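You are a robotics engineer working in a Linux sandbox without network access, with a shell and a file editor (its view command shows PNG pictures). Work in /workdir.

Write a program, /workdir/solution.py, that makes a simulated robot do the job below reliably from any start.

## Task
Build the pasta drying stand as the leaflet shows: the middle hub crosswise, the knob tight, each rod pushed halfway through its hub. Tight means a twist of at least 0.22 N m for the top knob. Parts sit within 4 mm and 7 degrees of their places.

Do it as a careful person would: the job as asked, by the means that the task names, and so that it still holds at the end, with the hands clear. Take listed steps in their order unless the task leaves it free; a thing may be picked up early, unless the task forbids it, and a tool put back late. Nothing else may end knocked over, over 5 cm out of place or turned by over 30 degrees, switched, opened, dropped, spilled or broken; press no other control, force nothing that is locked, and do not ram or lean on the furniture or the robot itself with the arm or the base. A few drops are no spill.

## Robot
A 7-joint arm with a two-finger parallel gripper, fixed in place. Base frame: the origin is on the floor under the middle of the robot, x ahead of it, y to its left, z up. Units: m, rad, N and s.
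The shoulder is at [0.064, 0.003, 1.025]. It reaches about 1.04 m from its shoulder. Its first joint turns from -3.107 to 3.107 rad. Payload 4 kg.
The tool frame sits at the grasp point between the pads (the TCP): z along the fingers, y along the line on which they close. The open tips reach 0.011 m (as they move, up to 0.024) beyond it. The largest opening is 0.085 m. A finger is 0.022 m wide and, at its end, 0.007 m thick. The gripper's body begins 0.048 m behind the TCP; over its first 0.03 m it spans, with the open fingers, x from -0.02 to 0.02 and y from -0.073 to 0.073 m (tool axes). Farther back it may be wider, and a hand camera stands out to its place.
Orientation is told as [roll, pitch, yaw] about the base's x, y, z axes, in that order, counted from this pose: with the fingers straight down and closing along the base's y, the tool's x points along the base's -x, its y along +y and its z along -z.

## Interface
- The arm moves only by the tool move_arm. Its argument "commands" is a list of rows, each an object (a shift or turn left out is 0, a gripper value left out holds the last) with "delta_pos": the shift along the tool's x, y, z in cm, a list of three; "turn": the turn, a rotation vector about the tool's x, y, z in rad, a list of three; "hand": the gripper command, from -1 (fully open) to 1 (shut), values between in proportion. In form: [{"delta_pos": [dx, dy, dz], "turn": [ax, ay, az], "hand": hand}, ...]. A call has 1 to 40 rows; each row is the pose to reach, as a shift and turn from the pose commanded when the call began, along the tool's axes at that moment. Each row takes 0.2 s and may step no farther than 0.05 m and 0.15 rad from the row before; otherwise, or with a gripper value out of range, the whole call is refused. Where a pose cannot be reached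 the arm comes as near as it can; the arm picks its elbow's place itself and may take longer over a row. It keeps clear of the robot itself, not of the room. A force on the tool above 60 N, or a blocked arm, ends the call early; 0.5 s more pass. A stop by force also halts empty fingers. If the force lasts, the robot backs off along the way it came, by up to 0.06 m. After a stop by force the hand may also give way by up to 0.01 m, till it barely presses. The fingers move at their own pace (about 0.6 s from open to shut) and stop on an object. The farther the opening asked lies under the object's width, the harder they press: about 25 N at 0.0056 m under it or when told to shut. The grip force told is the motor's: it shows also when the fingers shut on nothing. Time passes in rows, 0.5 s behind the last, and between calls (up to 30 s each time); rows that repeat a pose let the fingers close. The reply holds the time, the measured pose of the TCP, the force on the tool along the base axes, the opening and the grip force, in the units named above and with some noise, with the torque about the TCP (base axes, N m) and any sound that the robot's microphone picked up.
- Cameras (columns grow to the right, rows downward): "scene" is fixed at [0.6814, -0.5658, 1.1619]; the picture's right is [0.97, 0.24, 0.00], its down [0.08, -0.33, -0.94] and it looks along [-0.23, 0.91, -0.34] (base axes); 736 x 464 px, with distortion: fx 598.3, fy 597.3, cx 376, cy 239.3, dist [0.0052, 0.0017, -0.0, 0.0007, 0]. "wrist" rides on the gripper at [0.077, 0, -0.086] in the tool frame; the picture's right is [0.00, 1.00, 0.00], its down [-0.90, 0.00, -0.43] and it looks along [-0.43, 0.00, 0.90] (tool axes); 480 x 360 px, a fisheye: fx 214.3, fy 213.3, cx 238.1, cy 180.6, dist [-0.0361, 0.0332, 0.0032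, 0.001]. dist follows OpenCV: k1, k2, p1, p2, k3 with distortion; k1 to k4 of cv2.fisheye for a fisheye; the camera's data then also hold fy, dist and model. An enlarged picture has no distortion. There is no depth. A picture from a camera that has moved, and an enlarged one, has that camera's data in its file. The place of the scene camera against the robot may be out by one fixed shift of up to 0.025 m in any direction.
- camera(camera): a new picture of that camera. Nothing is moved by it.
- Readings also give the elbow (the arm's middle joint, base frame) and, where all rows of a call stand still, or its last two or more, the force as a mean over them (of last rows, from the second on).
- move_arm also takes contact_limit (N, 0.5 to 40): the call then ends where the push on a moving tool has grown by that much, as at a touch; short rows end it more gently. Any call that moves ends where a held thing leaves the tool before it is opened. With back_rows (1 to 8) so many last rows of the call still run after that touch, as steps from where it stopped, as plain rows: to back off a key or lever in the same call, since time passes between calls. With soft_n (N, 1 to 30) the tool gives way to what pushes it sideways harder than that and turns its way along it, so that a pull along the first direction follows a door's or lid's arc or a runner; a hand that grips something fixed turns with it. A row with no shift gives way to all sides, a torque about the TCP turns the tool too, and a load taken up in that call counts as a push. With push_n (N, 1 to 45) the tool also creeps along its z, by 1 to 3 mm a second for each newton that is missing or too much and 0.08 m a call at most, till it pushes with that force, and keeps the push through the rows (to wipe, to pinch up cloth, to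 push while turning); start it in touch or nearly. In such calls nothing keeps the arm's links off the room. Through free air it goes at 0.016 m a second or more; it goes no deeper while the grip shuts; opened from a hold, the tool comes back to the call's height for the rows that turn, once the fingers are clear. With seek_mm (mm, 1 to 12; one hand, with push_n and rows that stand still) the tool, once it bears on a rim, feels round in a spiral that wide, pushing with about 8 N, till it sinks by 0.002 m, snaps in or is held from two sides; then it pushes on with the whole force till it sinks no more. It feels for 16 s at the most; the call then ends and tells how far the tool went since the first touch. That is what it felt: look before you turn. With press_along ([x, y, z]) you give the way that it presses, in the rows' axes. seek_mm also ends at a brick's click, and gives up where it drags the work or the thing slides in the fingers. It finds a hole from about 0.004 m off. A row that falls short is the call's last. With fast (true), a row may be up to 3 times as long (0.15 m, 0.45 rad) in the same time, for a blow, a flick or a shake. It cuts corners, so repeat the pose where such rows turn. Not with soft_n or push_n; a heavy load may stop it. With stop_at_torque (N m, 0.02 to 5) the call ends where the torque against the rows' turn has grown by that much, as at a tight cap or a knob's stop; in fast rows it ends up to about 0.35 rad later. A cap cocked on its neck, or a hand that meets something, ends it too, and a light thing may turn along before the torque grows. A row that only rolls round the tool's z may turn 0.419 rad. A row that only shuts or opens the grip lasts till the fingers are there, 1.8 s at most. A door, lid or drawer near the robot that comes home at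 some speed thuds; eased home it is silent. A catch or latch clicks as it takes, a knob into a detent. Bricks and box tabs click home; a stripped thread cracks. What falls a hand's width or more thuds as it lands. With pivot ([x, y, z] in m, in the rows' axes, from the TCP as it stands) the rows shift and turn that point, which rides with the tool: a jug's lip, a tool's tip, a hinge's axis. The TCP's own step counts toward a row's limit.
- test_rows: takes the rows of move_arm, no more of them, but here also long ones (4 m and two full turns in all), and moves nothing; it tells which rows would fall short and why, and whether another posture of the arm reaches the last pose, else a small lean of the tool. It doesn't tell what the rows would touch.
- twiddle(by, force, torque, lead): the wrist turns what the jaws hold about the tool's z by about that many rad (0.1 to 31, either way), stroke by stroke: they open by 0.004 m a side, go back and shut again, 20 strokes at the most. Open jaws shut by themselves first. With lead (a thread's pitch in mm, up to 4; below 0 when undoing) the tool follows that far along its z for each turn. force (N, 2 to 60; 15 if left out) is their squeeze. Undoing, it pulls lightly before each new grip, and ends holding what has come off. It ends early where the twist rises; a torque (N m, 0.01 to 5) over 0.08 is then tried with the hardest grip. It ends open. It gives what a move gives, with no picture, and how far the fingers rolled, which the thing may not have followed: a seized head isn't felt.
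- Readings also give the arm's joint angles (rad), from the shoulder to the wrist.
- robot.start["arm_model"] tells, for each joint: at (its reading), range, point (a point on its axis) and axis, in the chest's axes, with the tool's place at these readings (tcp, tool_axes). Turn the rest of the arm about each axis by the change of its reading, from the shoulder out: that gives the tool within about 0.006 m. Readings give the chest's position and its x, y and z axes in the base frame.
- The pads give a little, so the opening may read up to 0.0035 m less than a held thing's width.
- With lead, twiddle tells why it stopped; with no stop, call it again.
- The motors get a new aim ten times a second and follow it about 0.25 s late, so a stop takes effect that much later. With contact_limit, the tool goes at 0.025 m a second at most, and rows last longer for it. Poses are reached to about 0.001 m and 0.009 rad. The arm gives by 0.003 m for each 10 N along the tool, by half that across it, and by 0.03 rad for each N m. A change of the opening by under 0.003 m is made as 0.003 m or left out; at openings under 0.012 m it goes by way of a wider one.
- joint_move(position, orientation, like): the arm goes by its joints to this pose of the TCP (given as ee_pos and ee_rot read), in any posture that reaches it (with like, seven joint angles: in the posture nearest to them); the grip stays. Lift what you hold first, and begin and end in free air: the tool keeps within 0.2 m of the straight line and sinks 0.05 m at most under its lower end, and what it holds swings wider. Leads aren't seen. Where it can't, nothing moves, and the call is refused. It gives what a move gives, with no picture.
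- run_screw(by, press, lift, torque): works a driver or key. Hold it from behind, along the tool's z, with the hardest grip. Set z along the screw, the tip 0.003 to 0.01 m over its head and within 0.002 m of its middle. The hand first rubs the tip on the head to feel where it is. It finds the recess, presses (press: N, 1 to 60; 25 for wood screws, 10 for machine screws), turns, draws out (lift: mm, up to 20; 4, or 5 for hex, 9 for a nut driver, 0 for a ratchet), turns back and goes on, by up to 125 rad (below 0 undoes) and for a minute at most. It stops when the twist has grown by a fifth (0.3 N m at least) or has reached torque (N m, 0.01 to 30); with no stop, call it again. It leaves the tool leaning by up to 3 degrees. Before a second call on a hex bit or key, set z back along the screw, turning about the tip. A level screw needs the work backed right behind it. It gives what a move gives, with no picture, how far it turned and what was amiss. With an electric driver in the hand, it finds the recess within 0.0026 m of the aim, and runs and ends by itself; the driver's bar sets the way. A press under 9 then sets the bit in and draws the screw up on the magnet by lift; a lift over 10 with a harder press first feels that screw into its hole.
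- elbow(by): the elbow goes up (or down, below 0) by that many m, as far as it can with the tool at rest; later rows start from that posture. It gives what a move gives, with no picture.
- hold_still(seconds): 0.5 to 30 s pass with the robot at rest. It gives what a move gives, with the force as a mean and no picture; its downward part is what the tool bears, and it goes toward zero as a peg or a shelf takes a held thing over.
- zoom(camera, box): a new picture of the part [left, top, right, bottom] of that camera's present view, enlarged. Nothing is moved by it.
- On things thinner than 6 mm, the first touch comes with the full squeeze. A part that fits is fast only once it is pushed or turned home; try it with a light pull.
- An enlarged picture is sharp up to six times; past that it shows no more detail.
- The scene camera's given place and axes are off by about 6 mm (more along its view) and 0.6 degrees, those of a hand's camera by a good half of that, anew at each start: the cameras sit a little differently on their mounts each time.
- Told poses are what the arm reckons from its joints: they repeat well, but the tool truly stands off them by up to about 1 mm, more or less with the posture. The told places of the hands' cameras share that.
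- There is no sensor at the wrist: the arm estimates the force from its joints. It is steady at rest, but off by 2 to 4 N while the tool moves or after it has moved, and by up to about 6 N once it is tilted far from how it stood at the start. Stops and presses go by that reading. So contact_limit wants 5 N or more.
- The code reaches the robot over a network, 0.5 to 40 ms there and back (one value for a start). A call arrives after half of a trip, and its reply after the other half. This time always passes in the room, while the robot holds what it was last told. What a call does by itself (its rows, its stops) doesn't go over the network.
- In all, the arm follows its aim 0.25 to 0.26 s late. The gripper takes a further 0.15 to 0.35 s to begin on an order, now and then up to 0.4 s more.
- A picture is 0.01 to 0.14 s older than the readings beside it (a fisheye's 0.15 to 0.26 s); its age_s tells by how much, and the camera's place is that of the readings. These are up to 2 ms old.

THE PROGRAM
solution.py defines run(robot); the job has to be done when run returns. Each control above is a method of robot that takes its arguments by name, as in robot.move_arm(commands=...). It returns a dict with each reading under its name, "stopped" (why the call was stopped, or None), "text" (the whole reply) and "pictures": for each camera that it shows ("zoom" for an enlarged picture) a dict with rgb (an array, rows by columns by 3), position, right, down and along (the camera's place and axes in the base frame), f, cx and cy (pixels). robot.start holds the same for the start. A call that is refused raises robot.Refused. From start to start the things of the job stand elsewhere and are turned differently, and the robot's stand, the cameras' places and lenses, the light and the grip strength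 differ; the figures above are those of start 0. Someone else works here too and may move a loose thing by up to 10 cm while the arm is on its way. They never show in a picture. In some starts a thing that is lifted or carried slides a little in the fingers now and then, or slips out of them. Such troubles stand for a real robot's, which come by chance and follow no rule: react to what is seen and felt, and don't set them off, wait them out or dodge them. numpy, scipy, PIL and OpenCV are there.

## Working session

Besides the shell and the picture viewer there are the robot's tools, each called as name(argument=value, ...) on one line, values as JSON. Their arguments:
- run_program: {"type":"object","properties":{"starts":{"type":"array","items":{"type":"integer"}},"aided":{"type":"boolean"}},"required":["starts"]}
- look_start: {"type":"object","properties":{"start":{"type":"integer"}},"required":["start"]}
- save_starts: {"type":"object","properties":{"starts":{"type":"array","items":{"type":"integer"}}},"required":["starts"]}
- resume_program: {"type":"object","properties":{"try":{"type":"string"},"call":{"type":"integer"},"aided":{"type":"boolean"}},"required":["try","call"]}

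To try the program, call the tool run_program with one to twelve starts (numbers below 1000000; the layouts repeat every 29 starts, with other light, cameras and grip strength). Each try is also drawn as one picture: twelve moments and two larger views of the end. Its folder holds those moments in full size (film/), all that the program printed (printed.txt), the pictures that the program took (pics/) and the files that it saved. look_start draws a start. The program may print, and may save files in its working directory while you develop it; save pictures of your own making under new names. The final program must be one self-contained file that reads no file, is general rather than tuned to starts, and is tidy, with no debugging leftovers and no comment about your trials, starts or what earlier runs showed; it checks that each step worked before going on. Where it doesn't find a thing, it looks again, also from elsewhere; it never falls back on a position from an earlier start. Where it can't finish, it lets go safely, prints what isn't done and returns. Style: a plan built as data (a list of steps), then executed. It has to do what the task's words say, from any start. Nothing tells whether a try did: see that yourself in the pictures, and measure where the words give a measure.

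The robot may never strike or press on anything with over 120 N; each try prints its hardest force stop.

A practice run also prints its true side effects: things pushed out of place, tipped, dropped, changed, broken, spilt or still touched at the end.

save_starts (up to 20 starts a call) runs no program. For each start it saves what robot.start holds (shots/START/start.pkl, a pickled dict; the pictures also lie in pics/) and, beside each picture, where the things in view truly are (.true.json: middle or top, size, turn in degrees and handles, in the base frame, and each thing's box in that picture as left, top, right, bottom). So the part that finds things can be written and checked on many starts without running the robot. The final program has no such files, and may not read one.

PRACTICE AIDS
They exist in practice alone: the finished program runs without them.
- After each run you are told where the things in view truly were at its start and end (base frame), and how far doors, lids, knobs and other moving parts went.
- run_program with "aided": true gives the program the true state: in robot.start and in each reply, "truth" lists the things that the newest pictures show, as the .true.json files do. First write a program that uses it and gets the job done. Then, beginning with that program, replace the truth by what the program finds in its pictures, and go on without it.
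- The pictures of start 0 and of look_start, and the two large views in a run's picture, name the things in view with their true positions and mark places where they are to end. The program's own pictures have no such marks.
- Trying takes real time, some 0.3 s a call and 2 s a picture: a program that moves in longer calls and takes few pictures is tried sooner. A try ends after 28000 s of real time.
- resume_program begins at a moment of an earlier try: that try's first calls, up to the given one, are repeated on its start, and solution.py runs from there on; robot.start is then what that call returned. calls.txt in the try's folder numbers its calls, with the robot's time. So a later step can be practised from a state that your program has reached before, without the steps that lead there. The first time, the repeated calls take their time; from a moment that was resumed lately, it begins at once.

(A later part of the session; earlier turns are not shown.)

```bash
cd /workdir && cat src/d_arm* src/e_vision*
```

```text
# ---------------------------------------------------------------- the arm

class Arm:
    """Moves the tool along poses and keeps the newest readings."""

    def __init__(self, robot):
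        self.robot = robot
        start, model = robot.start, robot.start["arm_model"]
        points = np.array(model["point"]) + start["chest position"]
        self.shoulder = np.r_[points[0, :2], points[1, 2]]
        self.upper, self.fore = norm(points[3] - points[1]), norm(points[5] - points[3])
        self.hand = norm(np.add(model["tcp"], start["chest position"]) - points[5])
        self.barred = []                    # poses that the arm has failed to reach
        self.read(start)

    def read(self, reply):
        turn = Rotation.from_euler("xyz", reply["ee_rot"]).as_matrix() @ READING_ZERO
        self.place = frame(reply["ee_pos"], turn)
        self.width = reply["grip_width"]
        self.joints = np.array(reply["joint angles"])
        self.drift = abs(self.joints[2])
        self.pose = tool_pose(self.place)
        wound = self.azimuth(self.pose) + self.joints[6]
        self.pose[3] = wound + wrap(self.pose[3] - wound)
        self.stopped, self.at_rest = reply["stopped"], False
        return reply

    def azimuth(self, position):
        return heading_of(position[:2] - self.shoulder[:2])

    def unwound(self, pose):
        """The same pose, its heading within half a turn of the way that the arm points."""
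        azimuth = self.azimuth(pose)
        return np.r_[pose[:3], azimuth + wrap(pose[3] - azimuth), pose[4:]]

    def posture(self, frames):
        """Joint angles, elbows and wrists for tool frames, with the elbow on top."""
        wrist = frames[:, :3, 3] - self.hand * frames[:, :3, 2]
        span = wrist - self.shoulder
        azimuth = np.arctan2(span[:, 1], span[:, 0])
        cosine = (norm(span) ** 2 - self.upper ** 2 - self.fore ** 2) / (2 * self.upper * self.fore)
        bend = np.arccos(np.clip(cosine, -1, 1))
        rise = np.arctan2(norm(span[:, :2]), span[:, 2]) - np.arctan2(
            self.fore * np.sin(bend), self.upper + self.fore * np.cos(bend))
        forearm = Rotation.from_euler("ZY", np.c_[azimuth, rise + bend]).as_matrix()
        rest = forearm.transpose(0, 2, 1) @ frames[:, :3, :3]
        joints = np.c_[azimuth, rise, 0 * rise, bend, -np.arctan2(rest[:, 1, 2], rest[:, 0, 2]),
                       np.arccos(np.clip(rest[:, 2, 2], -1, 1)),
                       wrap(np.pi - np.arctan2(rest[:, 2, 1], -rest[:, 2, 0]))]
        elbow = self.shoulder + self.upper * Rotation.from_euler("ZY", joints[:, :2]).apply(Z)
        return joints, elbow, wrist

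    def ease(self, poses):
        """How far (rad) the joints stay inside their comfortable ranges; below 0 is outside."""
        poses = np.atleast_2d(poses)
        joints, _, wrist = self.posture(tool_frame(poses))
        from_barred = [norm((poses - pose) * np.repeat([30, 3], 3)) - 1 for pose in self.barred]
        return np.min([joints[:, 3] - 0.2, 2.45 - joints[:, 3], 2 * (joints[:, 5] - 0.18),
                       1.97 - joints[:, 5], 2.5 - np.abs(joints[:, 6]),
                       4 * (norm((wrist - self.shoulder)[:, :2]) - 0.1),
                       heading_of(MAST) - 0.45 - joints[:, 0], *from_barred], axis=0)

    def rows(self, frames, **options):
        """Passes through tool frames; tells whether the arm got through without a stop."""
        for first in range(0, len(frames), 40):
            origin = inverse(self.place if first == 0 else frames[first - 1])
            steps = [origin @ place for place in frames[first:first + 40]]
            commands = [{"delta_pos": (100 * step[:3, 3]).tolist(), "turn": turn_of(step).tolist()}
                        for step in steps]
            self.read(self.robot.move_arm(commands=commands, **options))
            if self.stopped:
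                return False
        return True

    def follow(self, poses, step=0.04, **options):
        """Goes along straight legs from here, slowing down at the end."""
        path = along_path([self.pose, *poses], step)
        path = np.r_[path[1:-1], [0.4 * path[-2] + 0.6 * path[-1], path[-1]]]
        return self.rows(tool_frame(path), **options)

    def shift(self, vector, step=0.04, **options):
        return self.follow([shifted(self.pose, vector)], step, **options)

    def aim(self, point, target):
        """Shifts the tool till a point that rides with it lies on a target."""
        for gain in (1, 0.7, 0.7, 0.5):
            miss = target - placed(self.place, point)
            if norm(miss) > 0.0004:
                self.shift(gain * miss)

    def effort(self, pose):
        """A measure of how far away a pose is."""
        return 2 * norm(pose[:3] - self.pose[:3]) + 0.15 * np.abs(pose[3:] - self.pose[3:]).sum()

    def pose_of(self, place):
        return self.unwound(tool_pose(place))

    def open_to(self, width):
        """Sets the opening; 0 shuts the fingers with their full force."""
        hand = float(np.clip(1 - 2 * width / 0.085, -1, 1))
        self.read(self.robot.move_arm(commands=[{"hand": hand}]))

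    def rest(self):
        if not self.at_rest:
            self.read(self.robot.hold_still(seconds=0.5))
            self.at_rest = True

    def swing(self, pose):
        """Goes by the joints to a pose, with the elbow on top; tells whether there is a way."""
        place = tool_frame(pose)
        angles = Rotation.from_matrix(place[:3, :3] @ READING_ZERO).as_euler("xyz")
        like = self.posture(place[None])[0][0]
        try:
            self.read(self.robot.joint_move(position=pose[:3].tolist(),
                                            orientation=angles.tolist(), like=like.tolist()))
        except self.robot.Refused:
            return False
        return True


# ---------------------------------------------------------------- fitting shapes to pictures

STILL = np.zeros(6)


class Lens:
    """Maps points in a camera's own frame to pixels, and pixels back to rays."""

    def __init__(self, picture):
        self.size = np.array(picture["rgb"].shape[1::-1])
        self.focal = np.array([picture["f"], picture.get("fy", picture["f"])])
        self.centre = np.array([picture["cx"], picture["cy"]])
        self.angles = np.linspace(0, 1.45, 2000)
        self.radii = np.tan(self.angles)
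        if picture.get("model") == "fisheye":
            self.radii = self.angles * np.polyval([*picture["dist"][::-1], 1], self.angles ** 2)

    def pixels(self, points):
        angle = np.arctan2(norm(points[..., :2]), points[..., 2])
        radius = np.interp(angle, self.angles, self.radii)
        return unit(points[..., :2]) * radius[..., None] * self.focal + self.centre

    def rays(self, pixels):
        flat = (pixels - self.centre) / self.focal
        angle = np.interp(norm(flat), self.radii, self.angles)[..., None]
        return np.concatenate([unit(flat) * np.sin(angle), np.cos(angle)], -1)


def sample(image, pixels):
    """The image's values at a two-dimensional array of pixels."""
    return cv2.remap(image, pixels.astype(np.float32), None, cv2.INTER_LINEAR,
                     borderMode=cv2.BORDER_REPLICATE)


def blur(image, sigma):
    return cv2.GaussianBlur(image, (0, 0), sigma)


class View:
    """A picture, with the tool's place and opening and the camera's place against the tool."""

    def __init__(self, picture, tool, mount, width):
        self.lens, self.tool, self.mount, self.width = Lens(picture), tool, mount, width
        self.rgb = blur(picture["rgb"].astype(np.float32), 0.7)
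        red, green, blue = np.log(blur(self.rgb, 0.7) + 8).transpose(2, 0, 1)
        self.tints = {"red": red - green - 0.6 * np.abs(green - blue),
                      "pale": 1.3 * green + 0.5 * blue - 1.5 * red,
                      "wood": green + 0.8 * (red - blue), "light": green, "dark": -green}

    @property
    def place(self):
        return self.tool @ self.mount

    @property
    def eye(self):
        return self.place[:3, 3]

    def pixels(self, points):
        return self.lens.pixels(placed(inverse(self.place), points))

    def on_level(self, pixels, height):
        """The points at a height that these pixels show."""
        rays = self.lens.rays(pixels) @ self.place[:3, :3].T
        return self.eye + rays * (height - self.eye[2]) / np.minimum(rays[..., 2:], -0.05)

    def shows(self, points, others=()):
        """Which points lie in the picture, and behind neither the hand nor other things."""
        pixels = self.pixels(points)
        seen = ((pixels > 2) & (pixels < self.lens.size - 3)).all(-1)
        seen &= (placed(inverse(self.place), points)[:, 2] > 0.35 * norm(points - self.eye))
        middles, radii = hand_balls(self.width)
        ahead = norm(middles - self.mount[:3, 3]) > 0.045
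        middles, radii = placed(self.tool, middles[ahead]) - self.eye, radii[ahead]
        depth = np.clip(unit(points - self.eye) @ middles.T, 0, norm(points - self.eye)[:, None])
        reached = unit(points - self.eye) @ middles.T
        miss = norm(middles) ** 2 - 2 * depth * reached + depth ** 2
        seen &= (miss > (radii + 0.001) ** 2).all(1)
        for other in others:
            seen &= ~other.hides(points, self.eye)
        return seen


def trace(loop, eye, spacing):
    """Evenly spaced points on a loop as the eye sees it, and its normals there."""
    ends = np.roll(loop, -1, 0)
    lengths = norm(np.cross(ends - loop, unit(loop + ends - 2 * eye))) / norm((loop + ends) / 2 - eye)
    marks = np.r_[0, np.cumsum(lengths)]
    at = np.arange(spacing / 2, marks[-1 if len(loop) > 2 else 1], spacing)
    leg = np.searchsorted(marks, at) - 1
    share = ((at - marks[leg]) / lengths[leg])[:, None]
    points = loop[leg] + share * (ends - loop)[leg]
    return points, unit(np.cross((ends - loop)[leg], points - eye))


class Outline:
    """Points on the edges of a thing that a view should show. Marks count less than rims."""

    def __init__(self, thing, view, others=(), spacing=5):
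        eye = placed(inverse(thing.place), view.eye)
        points, normals, colours, worths = [], [], [], []
        for solid in thing.solids:
            loops = [(solid.rim(eye), solid.fillet, solid.colour, 1.0)]
            loops += [(loop, 0, None, 0.5) for loop, faces in solid.marks
                      if np.min(faces @ unit(eye - loop[0])) > 0.25]
            for loop, fillet, colour, worth in loops:
                at, normal = trace(loop, eye, spacing / view.lens.focal[0])
                free = np.ones(len(at), bool)
                for other in thing.solids:
                    if other is not solid:
                        free &= ~other.hides(at, eye, 0.0005)
                points.append((at + fillet * normal)[free])
                normals.append(normal[free])
                colours += [colour] * free.sum()
                worths += [worth] * free.sum()
        points, normals = np.vstack(points), np.vstack(normals)
        seen = view.shows(placed(thing.place, points), [each for each in others if each is not thing])
        self.thing, self.view = thing, view
        self.points, self.worths = points[seen], np.array(worths)[seen]
        self.colours = np.array(colours, object)[seen]
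        self.scale = view.lens.focal[0] / np.median(norm(self.points - eye)) if seen.any() else 0
        self.pixels = view.pixels(placed(thing.place, self.points))
        beside = view.pixels(placed(thing.place, self.points + 1e-4 * normals[seen]))
        self.normals = unit(beside - self.pixels)

    def match(self, reach):
        """Finds the likeliest edge across each point, within reach (pixels)."""
        steps = np.arange(-int(2 * reach) - 3, int(2 * reach) + 4)
        across = self.pixels[:, None] + steps[:, None] * self.normals[:, None]
        aside = (self.normals @ [[0, 1.5], [-1.5, 0]])[:, None]
        strips = [sample(self.view.rgb, across + side * aside) for side in (-1, 0, 1)]
        colours = np.mean(strips, axis=0)
        strength = np.maximum(norm(np.gradient(colours, axis=1)) - norm(strips[2] - strips[0]) / 3, 0)
        appeal = np.sqrt(strength) * np.exp(-0.5 * (steps / reach) ** 2)
        for colour in set(self.colours) - {None}:
            mine = self.colours == colour
            tint = sample(self.view.tints[colour], across[mine])
            drop = np.roll(tint, 2, 1) - np.roll(tint, -2, 1)
            appeal[mine] *= np.clip(drop / 0.2, 0.25, 1)
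        peaks = (strength >= np.roll(strength, 1, 1)) & (strength > np.roll(strength, -1, 1))
        best = 2 + np.argmax((appeal * peaks)[:, 2:-2], axis=1)
        before, top, after = (strength[np.arange(len(best)), best + step] for step in (-1, 0, 1))
        shift = np.clip(0.5 * (before - after) / np.minimum(before - 2 * top + after, -1e-6), -1, 1)
        self.offsets = steps[best] + shift
        self.weights = self.worths * np.clip((top - 1.5) / 4, 0, 1)
        return self

    def misses(self):
        """How far (pixels) the points lie from their edges, with the thing where it is now."""
        points = placed(inverse(self.view.place) @ self.thing.place, self.points)
        return np.sum((self.view.lens.pixels(points) - self.pixels) * self.normals, 1) - self.offsets


def fit(thing, views, spread, others=(), axes=np.eye(3), reach=0.004, mount_spread=STILL,
        landmarks=()):
    """Moves a thing till its outline lies on the edges in a view or more; tells how much does.

    spread tells how far it may shift along the axes and turn about them. With mount_spread,
    the camera's place is adjusted too, by the thing and by the landmarks.
    """
    spread = np.r_[spread, mount_spread]
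    free = np.flatnonzero(spread)
    first, change = thing.place, np.zeros(12)
    mounts = {view: view.mount for view in np.atleast_1d(views)}

    def misses(change):
        thing.place = nudged(first, change[:6], axes)
        for view, mount in mounts.items():
            view.mount = nudged(mount, change[6:], np.eye(3))
        return np.concatenate([outline.misses() for outline in outlines])

    for narrowing in (1, 0.7, 0.5, 0.3, 0.15, 0.08, 0, 0):
        outlines = [Outline(each, view, others) for each in (thing, *landmarks) for view in mounts]
        outlines = [outline for outline in outlines if len(outline.points) > 10]
        if not outlines:
            return 0.0
        windows = []
        for outline in outlines:
            least = max(2, 0.0005 * outline.scale)
            window = np.clip(narrowing * reach * outline.scale, least, 40)
            windows.append(np.full(len(outline.match(window).points), window))
        trust = np.concatenate([outline.weights for outline in outlines])
        miss = misses(change)
        slopes = np.transpose([(misses(change + 1e-3 * spread * np.eye(12)[i]) - miss) / 1e-3
                               for i in free])
        step, tolerance = np.zeros(len(free)), np.concatenate(windows) / 2
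        for _ in range(6):
            weights = trust / (1 + ((miss + slopes @ step) / tolerance) ** 2) ** 2 / (10 * tolerance ** 2)
            step = np.linalg.solve(slopes.T * weights @ slopes + np.eye(len(free)),
                                   -slopes.T * weights @ miss - change[free] / spread[free])
        change[free] += step * spread[free]
        miss = misses(change)
    agreement = trust * np.exp(-0.5 * (miss / (1.5 * tolerance)) ** 2)
    return float(agreement.sum() / max(sum(outline.worths.sum() for outline in outlines), 40))
```

```bash
cd /workdir && cat src/f_find* src/g_room*
```

```text
# ---------------------------------------------------------------- searching pictures

def edge_field(image, sigma):
    """The image's slope, scaled so that every clear edge has nearly unit length."""
    slope = np.stack(np.gradient(blur(image, sigma))[::-1], -1)
    return slope / (norm(slope) + 0.06 / sigma)[..., None]


def grid(span, step, axes=(X, Y)):
    """Shifts on a square grid along two axes."""
    steps = np.arange(-round(span / step), round(span / step) + 1) * step
    return np.array(list(itertools.product(steps, steps))) @ axes


def likeliest(guesses, view, shifts, others=(), count=3):
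    """The few guesses that match the view best, each moved by its best shift."""
    step = norm(shifts[1] - shifts[0]) * view.lens.focal[0] / norm(guesses[0].position - view.eye)
    sigma = max(1.0, 0.6 * step)
    fields, ranked = {}, []
    for guess in guesses:
        colour = guess.solids[0].colour
        outline = Outline(guess, view, others, spacing=max(5, 2 * sigma))
        mine = outline.colours == colour
        if mine.sum() < 12:
            continue
        if colour not in fields:
            fields[colour] = edge_field(view.tints[colour], sigma)
        pixels = view.pixels(placed(guess.place, outline.points[mine]) + shifts[:, None])
        inward = -np.sum(sample(fields[colour], pixels) * outline.normals[mine], axis=-1)
        inward *= ((pixels > 0) & (pixels < view.lens.size)).all(-1)
        scores = np.mean(np.maximum(inward, 0) ** 3, axis=1)
        ranked.append((scores.max(), guess.moved(shifts[scores.argmax()])))
    return [thing for _, thing in sorted(ranked, key=lambda pair: -pair[0])[:count]]


def best_fit(guesses, views, spread, others=(), **options):
    """Fits every guess; gives the best one and its score."""
    scores = [fit(guess, views, spread, others, **options) for guess in guesses]
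    return (guesses[int(np.argmax(scores))], max(scores)) if guesses else (None, 0.0)


class Map:
    """What a view shows of one level, as seen from straight above."""

    def __init__(self, view, height, cell, others=()):
        steps = np.arange(-1.2, 1.2, cell / (view.eye[2] - height)) * (view.eye[2] - height)
        x, y = np.meshgrid(steps + view.eye[0], steps + view.eye[1])
        self.points = np.dstack([x, y, np.full_like(x, height)])
        beyond = view.eye + 1.5 * (self.points[1::3, 1::3] - view.eye)
        seen = view.shows(beyond.reshape(-1, 3), others).reshape(beyond.shape[:2])
        seen = cv2.resize(seen.astype(np.float32), x.shape, interpolation=cv2.INTER_NEAREST)
        self.seen = cv2.erode(seen, np.ones((5, 5), np.uint8))
        pixels = view.pixels(self.points)
        self.tints = {name: sample(tint, pixels) for name, tint in view.tints.items()}


def peaks(scores, apart, least):
    """The indices of the local maxima above least, the highest first."""
    highest = cv2.dilate(scores, np.ones((2 * apart + 1,) * 2, np.uint8))
    found = np.argwhere((scores >= highest) & (scores > least))
    return [tuple(at) for at in sorted(found, key=lambda at: -scores[tuple(at)])]


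def spot_feet(view):
    """Guesses at the foot: pale discs, whose size tells how far below they are."""
    depth, cell = 0.5, 0.003
    above = Map(view, view.eye[2] - depth, cell)
    field = edge_field(above.tints["pale"], 1.2) * above.seen[..., None]
    radii, scores = np.arange(16, 45), []
    for radius in radii:
        offsets = np.dstack(np.meshgrid(*[np.arange(-radius - 1, radius + 2)] * 2))
        ring = np.maximum(1 - np.abs(norm(offsets) - radius), 0)
        kernel = -unit(offsets) * (ring / ring.sum())[..., None]
        scores.append(sum(cv2.filter2D(field[..., i], -1, kernel[..., i]) for i in (0, 1)))
    guesses = []
    for at in peaks(np.max(scores, axis=0), 10, 0.4)[:3]:
        scale = SHAPES["foot"][0].half[0] / (cell * radii[np.argmax(scores, axis=0)[at]])
        guesses.append(Thing("foot", frame(view.eye + scale * (above.points[at] - view.eye) - DISC_TOP * Z)))
    return guesses


def spot_leaflet(view, foot):
    """The leaflet that stands near the foot and faces the camera, and its score."""
    guesses = [Thing("leaflet", frame(foot.position + 0.25 * toward(heading) - 0.0065 * Z,
                                      (heading - QUARTER) * Z) @ frame(turn=-0.523 * X))
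               for heading in np.arange(0, 2 * np.pi, 0.1)]
    guesses = [guess for guess in guesses if guess.place[:3, 1] @ (view.eye - guess.position) < 0]
    return best_fit(likeliest(guesses, view, grid(0.24, 0.012), [foot]), view,
                    [0.03, 0.03, 0.002, 0, 0, 0.1], [foot], reach=0.02)


def spot_board(view, foot, others):
    """The board that the foot stands on, and its score."""
    guesses = [Thing("board", frame(foot.position + along * toward(heading), heading * Z))
               for heading in np.arange(0, np.pi, 0.05) for along in (-0.2, 0, 0.2)]
    choose = partial(best_fit, views=view, spread=[0.03, 0.03, 0, 0, 0, 0.1], others=others)
    board, score = choose(likeliest(guesses, view, grid(0.12, 0.012), others), reach=0.02)
    if board:
        return choose([board.moved(0.008 * step * board.place[:3, 0]) for step in range(-3, 4)])
    return board, score


def spot_blobs(view, colour, height, others):
    """Places where something of a part's size stands out by its colour, the clearest first."""
    above = Map(view, height, 0.003, others)
    tint = above.tints[colour] + (0.6 * above.tints["light"] if colour == "pale" else 0)
    level = blur(tint * above.seen, 2.5) / (blur(above.seen, 2.5) + 1e-3)
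    ring = [np.roll(np.where(above.seen, level, np.nan), at, (0, 1))
            for at in np.round(circle(13, count=12)[:, :2]).astype(int)]
    ring = np.sort(ring, axis=0)
    rank = (0.7 * np.isfinite(ring).sum(0)).astype(int)
    scores = np.nan_to_num(level - np.take_along_axis(ring, rank[None], 0)[0]) * above.seen
    return [above.points[at] for at in peaks(blur(scores.astype(np.float32), 1.5), 5, 0.1)]


def resting(kind, position, height):
    """Every way in which a part can rest at a position on a top of that height."""
    ways = {"collar": [(0 * X, QUARTER), (QUARTER * X, np.pi)],
            "hub": [(0 * X, np.pi), (QUARTER * X, np.pi), (QUARTER * Y, np.pi)],
            "knob": [(0 * X, 0.1), (np.pi * X, 0.1), (QUARTER * X, 2 * np.pi)]}[kind]
    for tip, period in ways:
        lift = np.abs(frame(turn=tip)[2, :3]) @ SIZE[kind] / 2
        for heading in np.arange(0, period, np.pi / 16):
            yield Thing(kind, frame([*position[:2], height + lift], heading * Z) @ frame(turn=tip))


def identify(view, kinds, position, heights, others):
    """The part that rests near a position on one of these heights, and its score."""
    guesses = []
    for height in heights:
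        seen_at = view.on_level(view.pixels(position), height + 0.022)
        guesses += likeliest([guess for kind in kinds for guess in resting(kind, seen_at, height)],
                             view, grid(0.03, 0.003), others)
    part, score = best_fit(guesses, view, [0.005, 0.005, 0.002, 0, 0, 0.15], others)
    if 0.3 < score < 0.8:
        leaning = [guess.moved(0.005 * Z, 0.3 * toward(heading))
                   for guess in guesses for heading in np.arange(4) * QUARTER]
        other, better = best_fit(leaning, view, [0.01, 0.01, 0.01, 0.3, 0.3, 0.3], others, reach=0.006)
        if better > max(0.8, score + 0.1):
            part, score = other, better
    return part, score if part and view.shows(part.corners, others).mean() > 0.55 else 0.0


def spot_rods(view, height, others):
    """Guesses at rods: light stripes of a rod's size, the clearest first."""
    cell = 0.002
    above = Map(view, height, cell, others)
    size, length = above.seen.shape, round(SIZE["rod"][2] / cell)
    along = np.r_[np.full(10, -1.0), np.ones(length + 1), np.full(10, -1.0)][None] / length
    angles, scores = np.arange(0, 180, 1.5), []
    for angle in angles:
        turn = cv2.getRotationMatrix2D((size[0] / 2, size[1] / 2), angle, 1)
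        light = cv2.blur(cv2.warpAffine(above.tints["wood"], turn, size), (3, 3))
        ridge = light - np.maximum(np.roll(light, 4, 0), np.roll(light, -4, 0))
        ridge = ridge / (np.abs(ridge) + 0.1) * cv2.warpAffine(above.seen, turn, size)
        stripe = cv2.filter2D(np.maximum(ridge, 0), -1, along, borderType=cv2.BORDER_CONSTANT)
        scores.append(cv2.warpAffine(stripe, turn, size, flags=cv2.WARP_INVERSE_MAP | cv2.INTER_LINEAR))
    guesses, best = [], np.argmax(scores, axis=0)
    for at in peaks(np.max(scores, axis=0), 4, 0.15):
        rod = Thing("rod", rod_frame(above.points[at], toward(np.radians(angles[best[at]]))))
        if all(other.distance(rod.points_along([-0.07, 0, 0.07])).mean() > 0.008
               for other in guesses):
            guesses.append(rod)
    return guesses[:12]


def cross_sights(eye, stripe, other_eye, other):
    """The rod that looks like one stripe from one eye and like another from the other, or None."""
    ray, other_ray = stripe.position - eye, unit(other.position - other_eye)
    normal = unit(np.cross(other.axis, other_ray))
    axis = np.cross(unit(np.cross(stripe.axis, ray)), normal)
    if norm(axis) < 0.25 or abs(unit(ray) @ normal) < 0.2:
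        return None
    middle = eye + ray * ((other_eye - eye) @ normal) / (ray @ normal)
    is_same = norm(np.cross(middle - other_eye, other_ray)) < 0.08
    return Thing("rod", rod_frame(middle, axis)) if is_same else None


# ---------------------------------------------------------------- camera and room

HOVER = 0.055
COUNT = {"collar": 3, "hub": 3, "knob": 1, "rod": 6}
Grasp = namedtuple("Grasp", "cost part pose hold width opening")
Way = namedtuple("Way", "cost place poses")


class Trouble(Exception):
    """Something did not work out; the step can be tried again."""


class Unclear(Trouble):
    def __str__(self):
        return "the held part is not to be made out"


class StandMoved(Trouble):
    def __str__(self):
        return "the stand is not where it was"


class Camera:
    """Takes pictures with the hand camera, once the arm is at rest."""

    name = "wrist"

    def __init__(self, robot, arm):
        picture = robot.start["pictures"][self.name]
        axes = Rotation.from_matrix(np.c_[picture["right"], picture["down"], picture["along"]])
        self.robot, self.arm, self.first, self.lens = robot, arm, picture, Lens(picture)
        self.mount = inverse(arm.place) @ frame(picture["position"], axes.as_matrix())

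    def wide(self):
        self.arm.rest()
        picture = self.robot.camera(camera=self.name)["pictures"][self.name]
        return View(picture, self.arm.place, self.mount, self.arm.width)

    def close_up(self, points, margin):
        """An enlarged view of these points and a margin (m) around them."""
        self.arm.rest()
        local = placed(inverse(self.arm.place @ self.mount), np.atleast_2d(points))
        pixels, spare = self.lens.pixels(local), margin * self.lens.focal / norm(local)[:, None]
        low = np.clip((pixels - spare).min(0), 0, self.lens.size)
        high = np.clip((pixels + spare).max(0), 0, self.lens.size)
        share = np.clip(((high - low) / self.lens.size).max(), 0.2, 1)
        half = (share * self.lens.size / 2).astype(int)
        middle = np.clip((low + high) / 2, half, self.lens.size - half).astype(int)
        box = np.r_[middle - half, middle + half].tolist()
        picture = self.robot.zoom(camera=self.name, box=box)["pictures"]["zoom"]
        return View(picture, self.arm.place, self.mount, self.arm.width)

    def shows(self, points, others=()):
        """Which of the points a picture from here would show."""
        return View(self.first, self.arm.place, self.mount, self.arm.width).shows(points, others)

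    def rod_in_view(self, rod, others=()):
        """The points along a rod that a picture from here would show, or else its middle."""
        points = rod.points_along(ALONG_ROD)
        seen = self.shows(points, others)
        return points[seen] if seen.any() else rod.position[None]

    def pose_for(self, target, distance, heading, lean, above=0.0):
        """The tool pose that shows a target at a distance, an angle above the picture's middle."""
        pose = np.array([0, 0, 0, heading, 0, lean])
        place = tool_frame(pose) @ self.mount
        sight = np.cos(above) * place[:3, 2] - np.sin(above) * place[:3, 1]
        return self.arm.unwound(shifted(pose, target - distance * sight - place[:3, 3]))


class SceneCamera(Camera):
    """The fixed camera, which sees from the side what the hand camera sees only from above."""

    name, is_calibrated = "scene", False

    @property
    def mount(self):
        return inverse(self.arm.place) @ self.place

    @mount.setter
    def mount(self, mount):
        self.place = self.arm.place @ mount


class Room:
    """Where everything is, and how the hand gets about between it."""

    def __init__(self, arm):
        self.arm = arm
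        self.foot = self.board = self.leaflet = None
        self.tops = []                      # the board and the table
        self.fixtures = [Thing("robot", frame(arm.shoulder))]
        self.loose, self.stack, self.rods = [], [], {}
        self.rack = []                      # where the rods lay at first
        self.held = self.hold = None        # the part in the hand, and its place in the tool frame

    @property
    def load(self):
        return self.held and (self.held.kind, self.hold)

    def in_sight(self, *but):
        """Everything that may hide something else."""
        if self.held:
            self.held.place = self.arm.place @ self.hold
        things = [self.foot, self.leaflet, self.held, *self.loose, *self.stack, *self.rods.values()]
        return [thing for thing in things if thing and thing not in but]

    def obstacles(self, *but):
        return self.in_sight(self.held, *but) + self.fixtures

    def missing(self, kind):
        """How many parts of a kind are nowhere known."""
        return COUNT[kind] - sum(thing.kind == kind for thing in self.in_sight())

    def forget(self, part):
        self.loose = [thing for thing in self.loose if thing is not part]
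        self.rods = {hole: rod for hole, rod in self.rods.items() if rod is not part}

    def is_over_board(self, thing):
        return (np.abs(placed(inverse(self.board.place), thing.position)[:2]) < BOARD[:2] / 2 - 0.012).all()

    def is_astray(self, part):
        """Whether it is a rod that lies in none of the rack's slots."""
        points = part.points_along([-0.07, 0.07])
        return part.kind == "rod" and all(Thing("rod", slot).distance(points).max() > 0
                                          for slot in self.rack)

    def is_covered(self, part):
        """Whether a rod is in the way of lifting the part."""
        middles, radii = part_balls(part.kind)
        above = placed(part.place, middles)[:, None] + np.outer(np.arange(1, 6) * 0.008, Z)
        return any(thing.distance(above).min() < radii[0] - 0.002
                   for thing in self.in_sight(part) if thing.kind == "rod")

    def may_lie(self, rod, doubt):
        """Whether there is room for a rod at its place, which may be off by doubt (m)."""
        points = rod.points_along(ALONG_ROD[1:-1])
        return (self.board.distance(points).min() < 0.25
                and all(thing.distance(points).min() > SIZE["rod"][0] / 2 - doubt
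                        for thing in self.in_sight() + self.tops))

    def settle(self, rod):
        """Lays a rod that is nearly flat on a top onto it."""
        for height in np.add(self.rest_heights(rod.position), SIZE["rod"][0] / 2):
            if np.abs(rod.points_along(ROD_ENDS)[:, 2] - height).max() < 0.004:
                rod.place = rod_frame([*rod.position[:2], height], rod.axis * (X + Y))

    def rest_heights(self, spot):
        """The heights of the tops that a part near a spot may rest on."""
        level, heights = self.foot.position[2], []
        if self.board.distance(spot * [1, 1, 0] + level * Z) < 0.03:
            heights.append(level)
        if (np.abs(placed(inverse(self.board.place), spot)[:2]) > BOARD[:2] / 2 - 0.04).any():
            heights.append(level - BOARD[2])
        if norm((spot - self.foot.position)[:2]) < 0.1:
            heights.append(level + DISC_TOP)
        if any(Thing("rod", slot).distance(spot) < 0.02 for slot in self.rack):
            heights.append(level + RACK_HEIGHT + SIZE["rod"][0] / 2)
        return heights

    def move_stand(self, place):
        """Notes that the foot, with all that it carries, is at a new place."""
        change = place @ inverse(self.foot.place)
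        for thing in [self.foot, *self.stack, *self.rods.values()]:
            thing.place = change @ thing.place

    def clearance(self, poses, width, things, load=None):
        """The gap between things and the arm at each pose; load is a kind and its hold."""
        frames = tool_frame(np.atleast_2d(poses))
        middles, radii = hand_balls(width)
        if load:
            load_middles, load_radii = part_balls(load[0])
            middles, radii = np.r_[middles, placed(load[1], load_middles)], np.r_[radii, load_radii]
        points = middles @ frames[:, :3, :3].transpose(0, 2, 1) + frames[:, None, :3, 3]
        _, elbow, wrist = self.arm.posture(frames)
        points = np.concatenate([points, np.linspace(wrist, elbow, 6, axis=1)], axis=1)
        radii = np.r_[radii, np.full(6, 0.055)]
        gaps = [(thing.distance(points) - radii).min(1) for thing in things]
        return np.min(gaps, axis=0) if gaps else np.full(len(frames), np.inf)

    def gap(self):
        """The room that there is now around the arm and what it holds."""
        return self.clearance(self.arm.pose, self.arm.width, self.obstacles() + self.tops, self.load)[0]

    def detours(self, start, goal):
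        """Lists of poses to pass on the way, the shortest first."""
        top = self.foot.position[2] + STUD_TOP
        ways = [[]]
        for height in np.arange(min(start[2], goal[2]) + 0.02, top + 0.15, 0.035):
            first, last = (np.r_[pose[:2], max(pose[2], height), pose[3:]] for pose in (start, goal))
            ways += [[first], [last], [first, last]]
            for heading, radius in itertools.product(np.arange(10) * np.pi / 5, (0.16, 0.24)):
                for share in (0, 0.5, 1):
                    turn = start[3:] + share * (goal[3:] - start[3:])
                    aside = np.r_[self.foot.position[:2] + radius * toward(heading)[:2], height, turn]
                    ways += [[aside], [first, aside, last]]
        return sorted(ways, key=lambda way: norm(np.diff([start, *way, goal], axis=0)[:, :3]).sum())

    def route(self, goal):
        """Poses that lead the hand, and what it holds, clear of everything to a goal."""
        start, things, load = self.arm.pose, self.obstacles() + self.tops, self.load
        ends = self.clearance([start, goal], self.arm.width, things, load)
        least_ease = min(0, *self.arm.ease([start, goal])) - 0.02
        for margin, way in itertools.product((0.02, 0.006), self.detours(start, goal)):
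            for step, turn in ((0.08, 0.5), (0.012, 0.06)):
                path = along_path([start, *way, goal], step, turn)
                gone = norm(path[:, None, :3] - np.array([start, goal])[:, :3])
                needed = np.minimum(margin, (ends - 0.003 + 0.1 * gone).min(1))
                if (self.arm.ease(path) < least_ease).any() or (
                        self.clearance(path, self.arm.width, things, load) < needed).any():
                    break
            else:
                return [*way, goal]
        raise Trouble("there is no clear way")

    def grasps(self, part, leans, depths, offsets=(0,), rolls=(0,)):
        """The free ways to take a part; the first lean, depth and offset are the best.

        The part's middle, or a point of a rod an offset from it along the hand's heading, comes
        to lie a depth beyond the TCP. In its hold, a rod points ahead, and a block points up.
        Rods near the foot cost less, as the rods in the stand will soon hang over them.
        """
        if part.kind in ("knob", "rod") and abs(part.axis[2]) > 0.9:
            sides = [(toward(heading), SIZE[part.kind][0]) for heading in np.arange(6) * np.pi / 6]
        elif part.kind in ("knob", "rod"):
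            sides = [(unit(np.cross(part.axis, Z)), SIZE[part.kind][0])]
        else:
            sides = [side for side in zip(part.place[:3, :3].T, SIZE[part.kind]) if abs(side[0][2]) < 0.6]
        others = self.obstacles(part)
        later = 30 * norm(part.position - self.foot.position) * (part.kind == "rod")
        for (across, width), sign in itertools.product(sides, (1, -1)):
            heading, slope = heading_of(sign * across) + QUARTER, -np.arcsin(sign * across[2])
            flip = part.axis @ {"rod": toward(heading), "knob": part.axis}.get(part.kind, Z) < 0
            place = part.place @ frame(turn=flip * np.pi * X)
            ahead = place[:3, 2] * (part.kind == "rod")
            for lean, offset, depth, roll in itertools.product(leans, offsets, depths, rolls):
                turn = np.array([0, 0, 0, heading, slope + roll, lean + np.arcsin(ahead[2])])
                pose = self.arm.unwound(backed(shifted(turn, part.position + offset * ahead), depth))
                floor = self.clearance(pose, width, self.tops)[0]
                if floor < (0.003 if depth < depths[-1] else 0.0008):
                    continue
                approach = along_path([backed(pose, HOVER), pose], 0.012)
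                ease = self.arm.ease(approach).min()
                for spare in (0.018, 0.009) if ease > 0 else ():
                    opening = min(width + spare, 0.085)
                    room = self.clearance(approach, opening, others).min()
                    if room > 0.002:
                        cost = (2 * abs(lean - leans[0]) + 3 * abs(roll) + 40 * abs(depth - depths[0]) + 15 * width
                                + 10 * abs(offset - offsets[0]) - 60 * min(room, spare / 2)
                                + 2 * max(0.2 - ease, 0) + self.arm.effort(pose) + later)
                        hold = inverse(tool_frame(pose)) @ place
                        yield Grasp(cost, part, pose, hold, width, opening)
                        break

    def strain(self, poses, grasp):
        """A cost for the joints and the hand coming near their bounds; infinite beyond them."""
        ease = self.arm.ease(poses).min()
        things = self.obstacles(grasp.part) + self.tops
        room = ease > 0 and self.clearance(poses, grasp.opening, things).min()
        return 2 * max(0.2 - ease, 0) + 30 * max(0.012 - room, 0) if room > 0.002 else np.inf

    def free_spots(self, but):
        """Points on the board with room around them, at several distances from the robot."""
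        spots = grid(BOARD[0] / 2, 0.02)
        spots = placed(self.board.place, spots[(np.abs(spots[:, :2]) < BOARD[:2] / 2 - 0.04).all(1)])
        room = np.min([thing.distance(spots + 0.015 * Z) for thing in self.obstacles(but)], axis=0)
        far = norm((spots - self.arm.shoulder)[:, :2])
        return [spots[np.argmin(np.abs(far - wanted) - 2 * np.minimum(room, 0.09))]
                for wanted in (0.48, 0.57, 0.66)]
```

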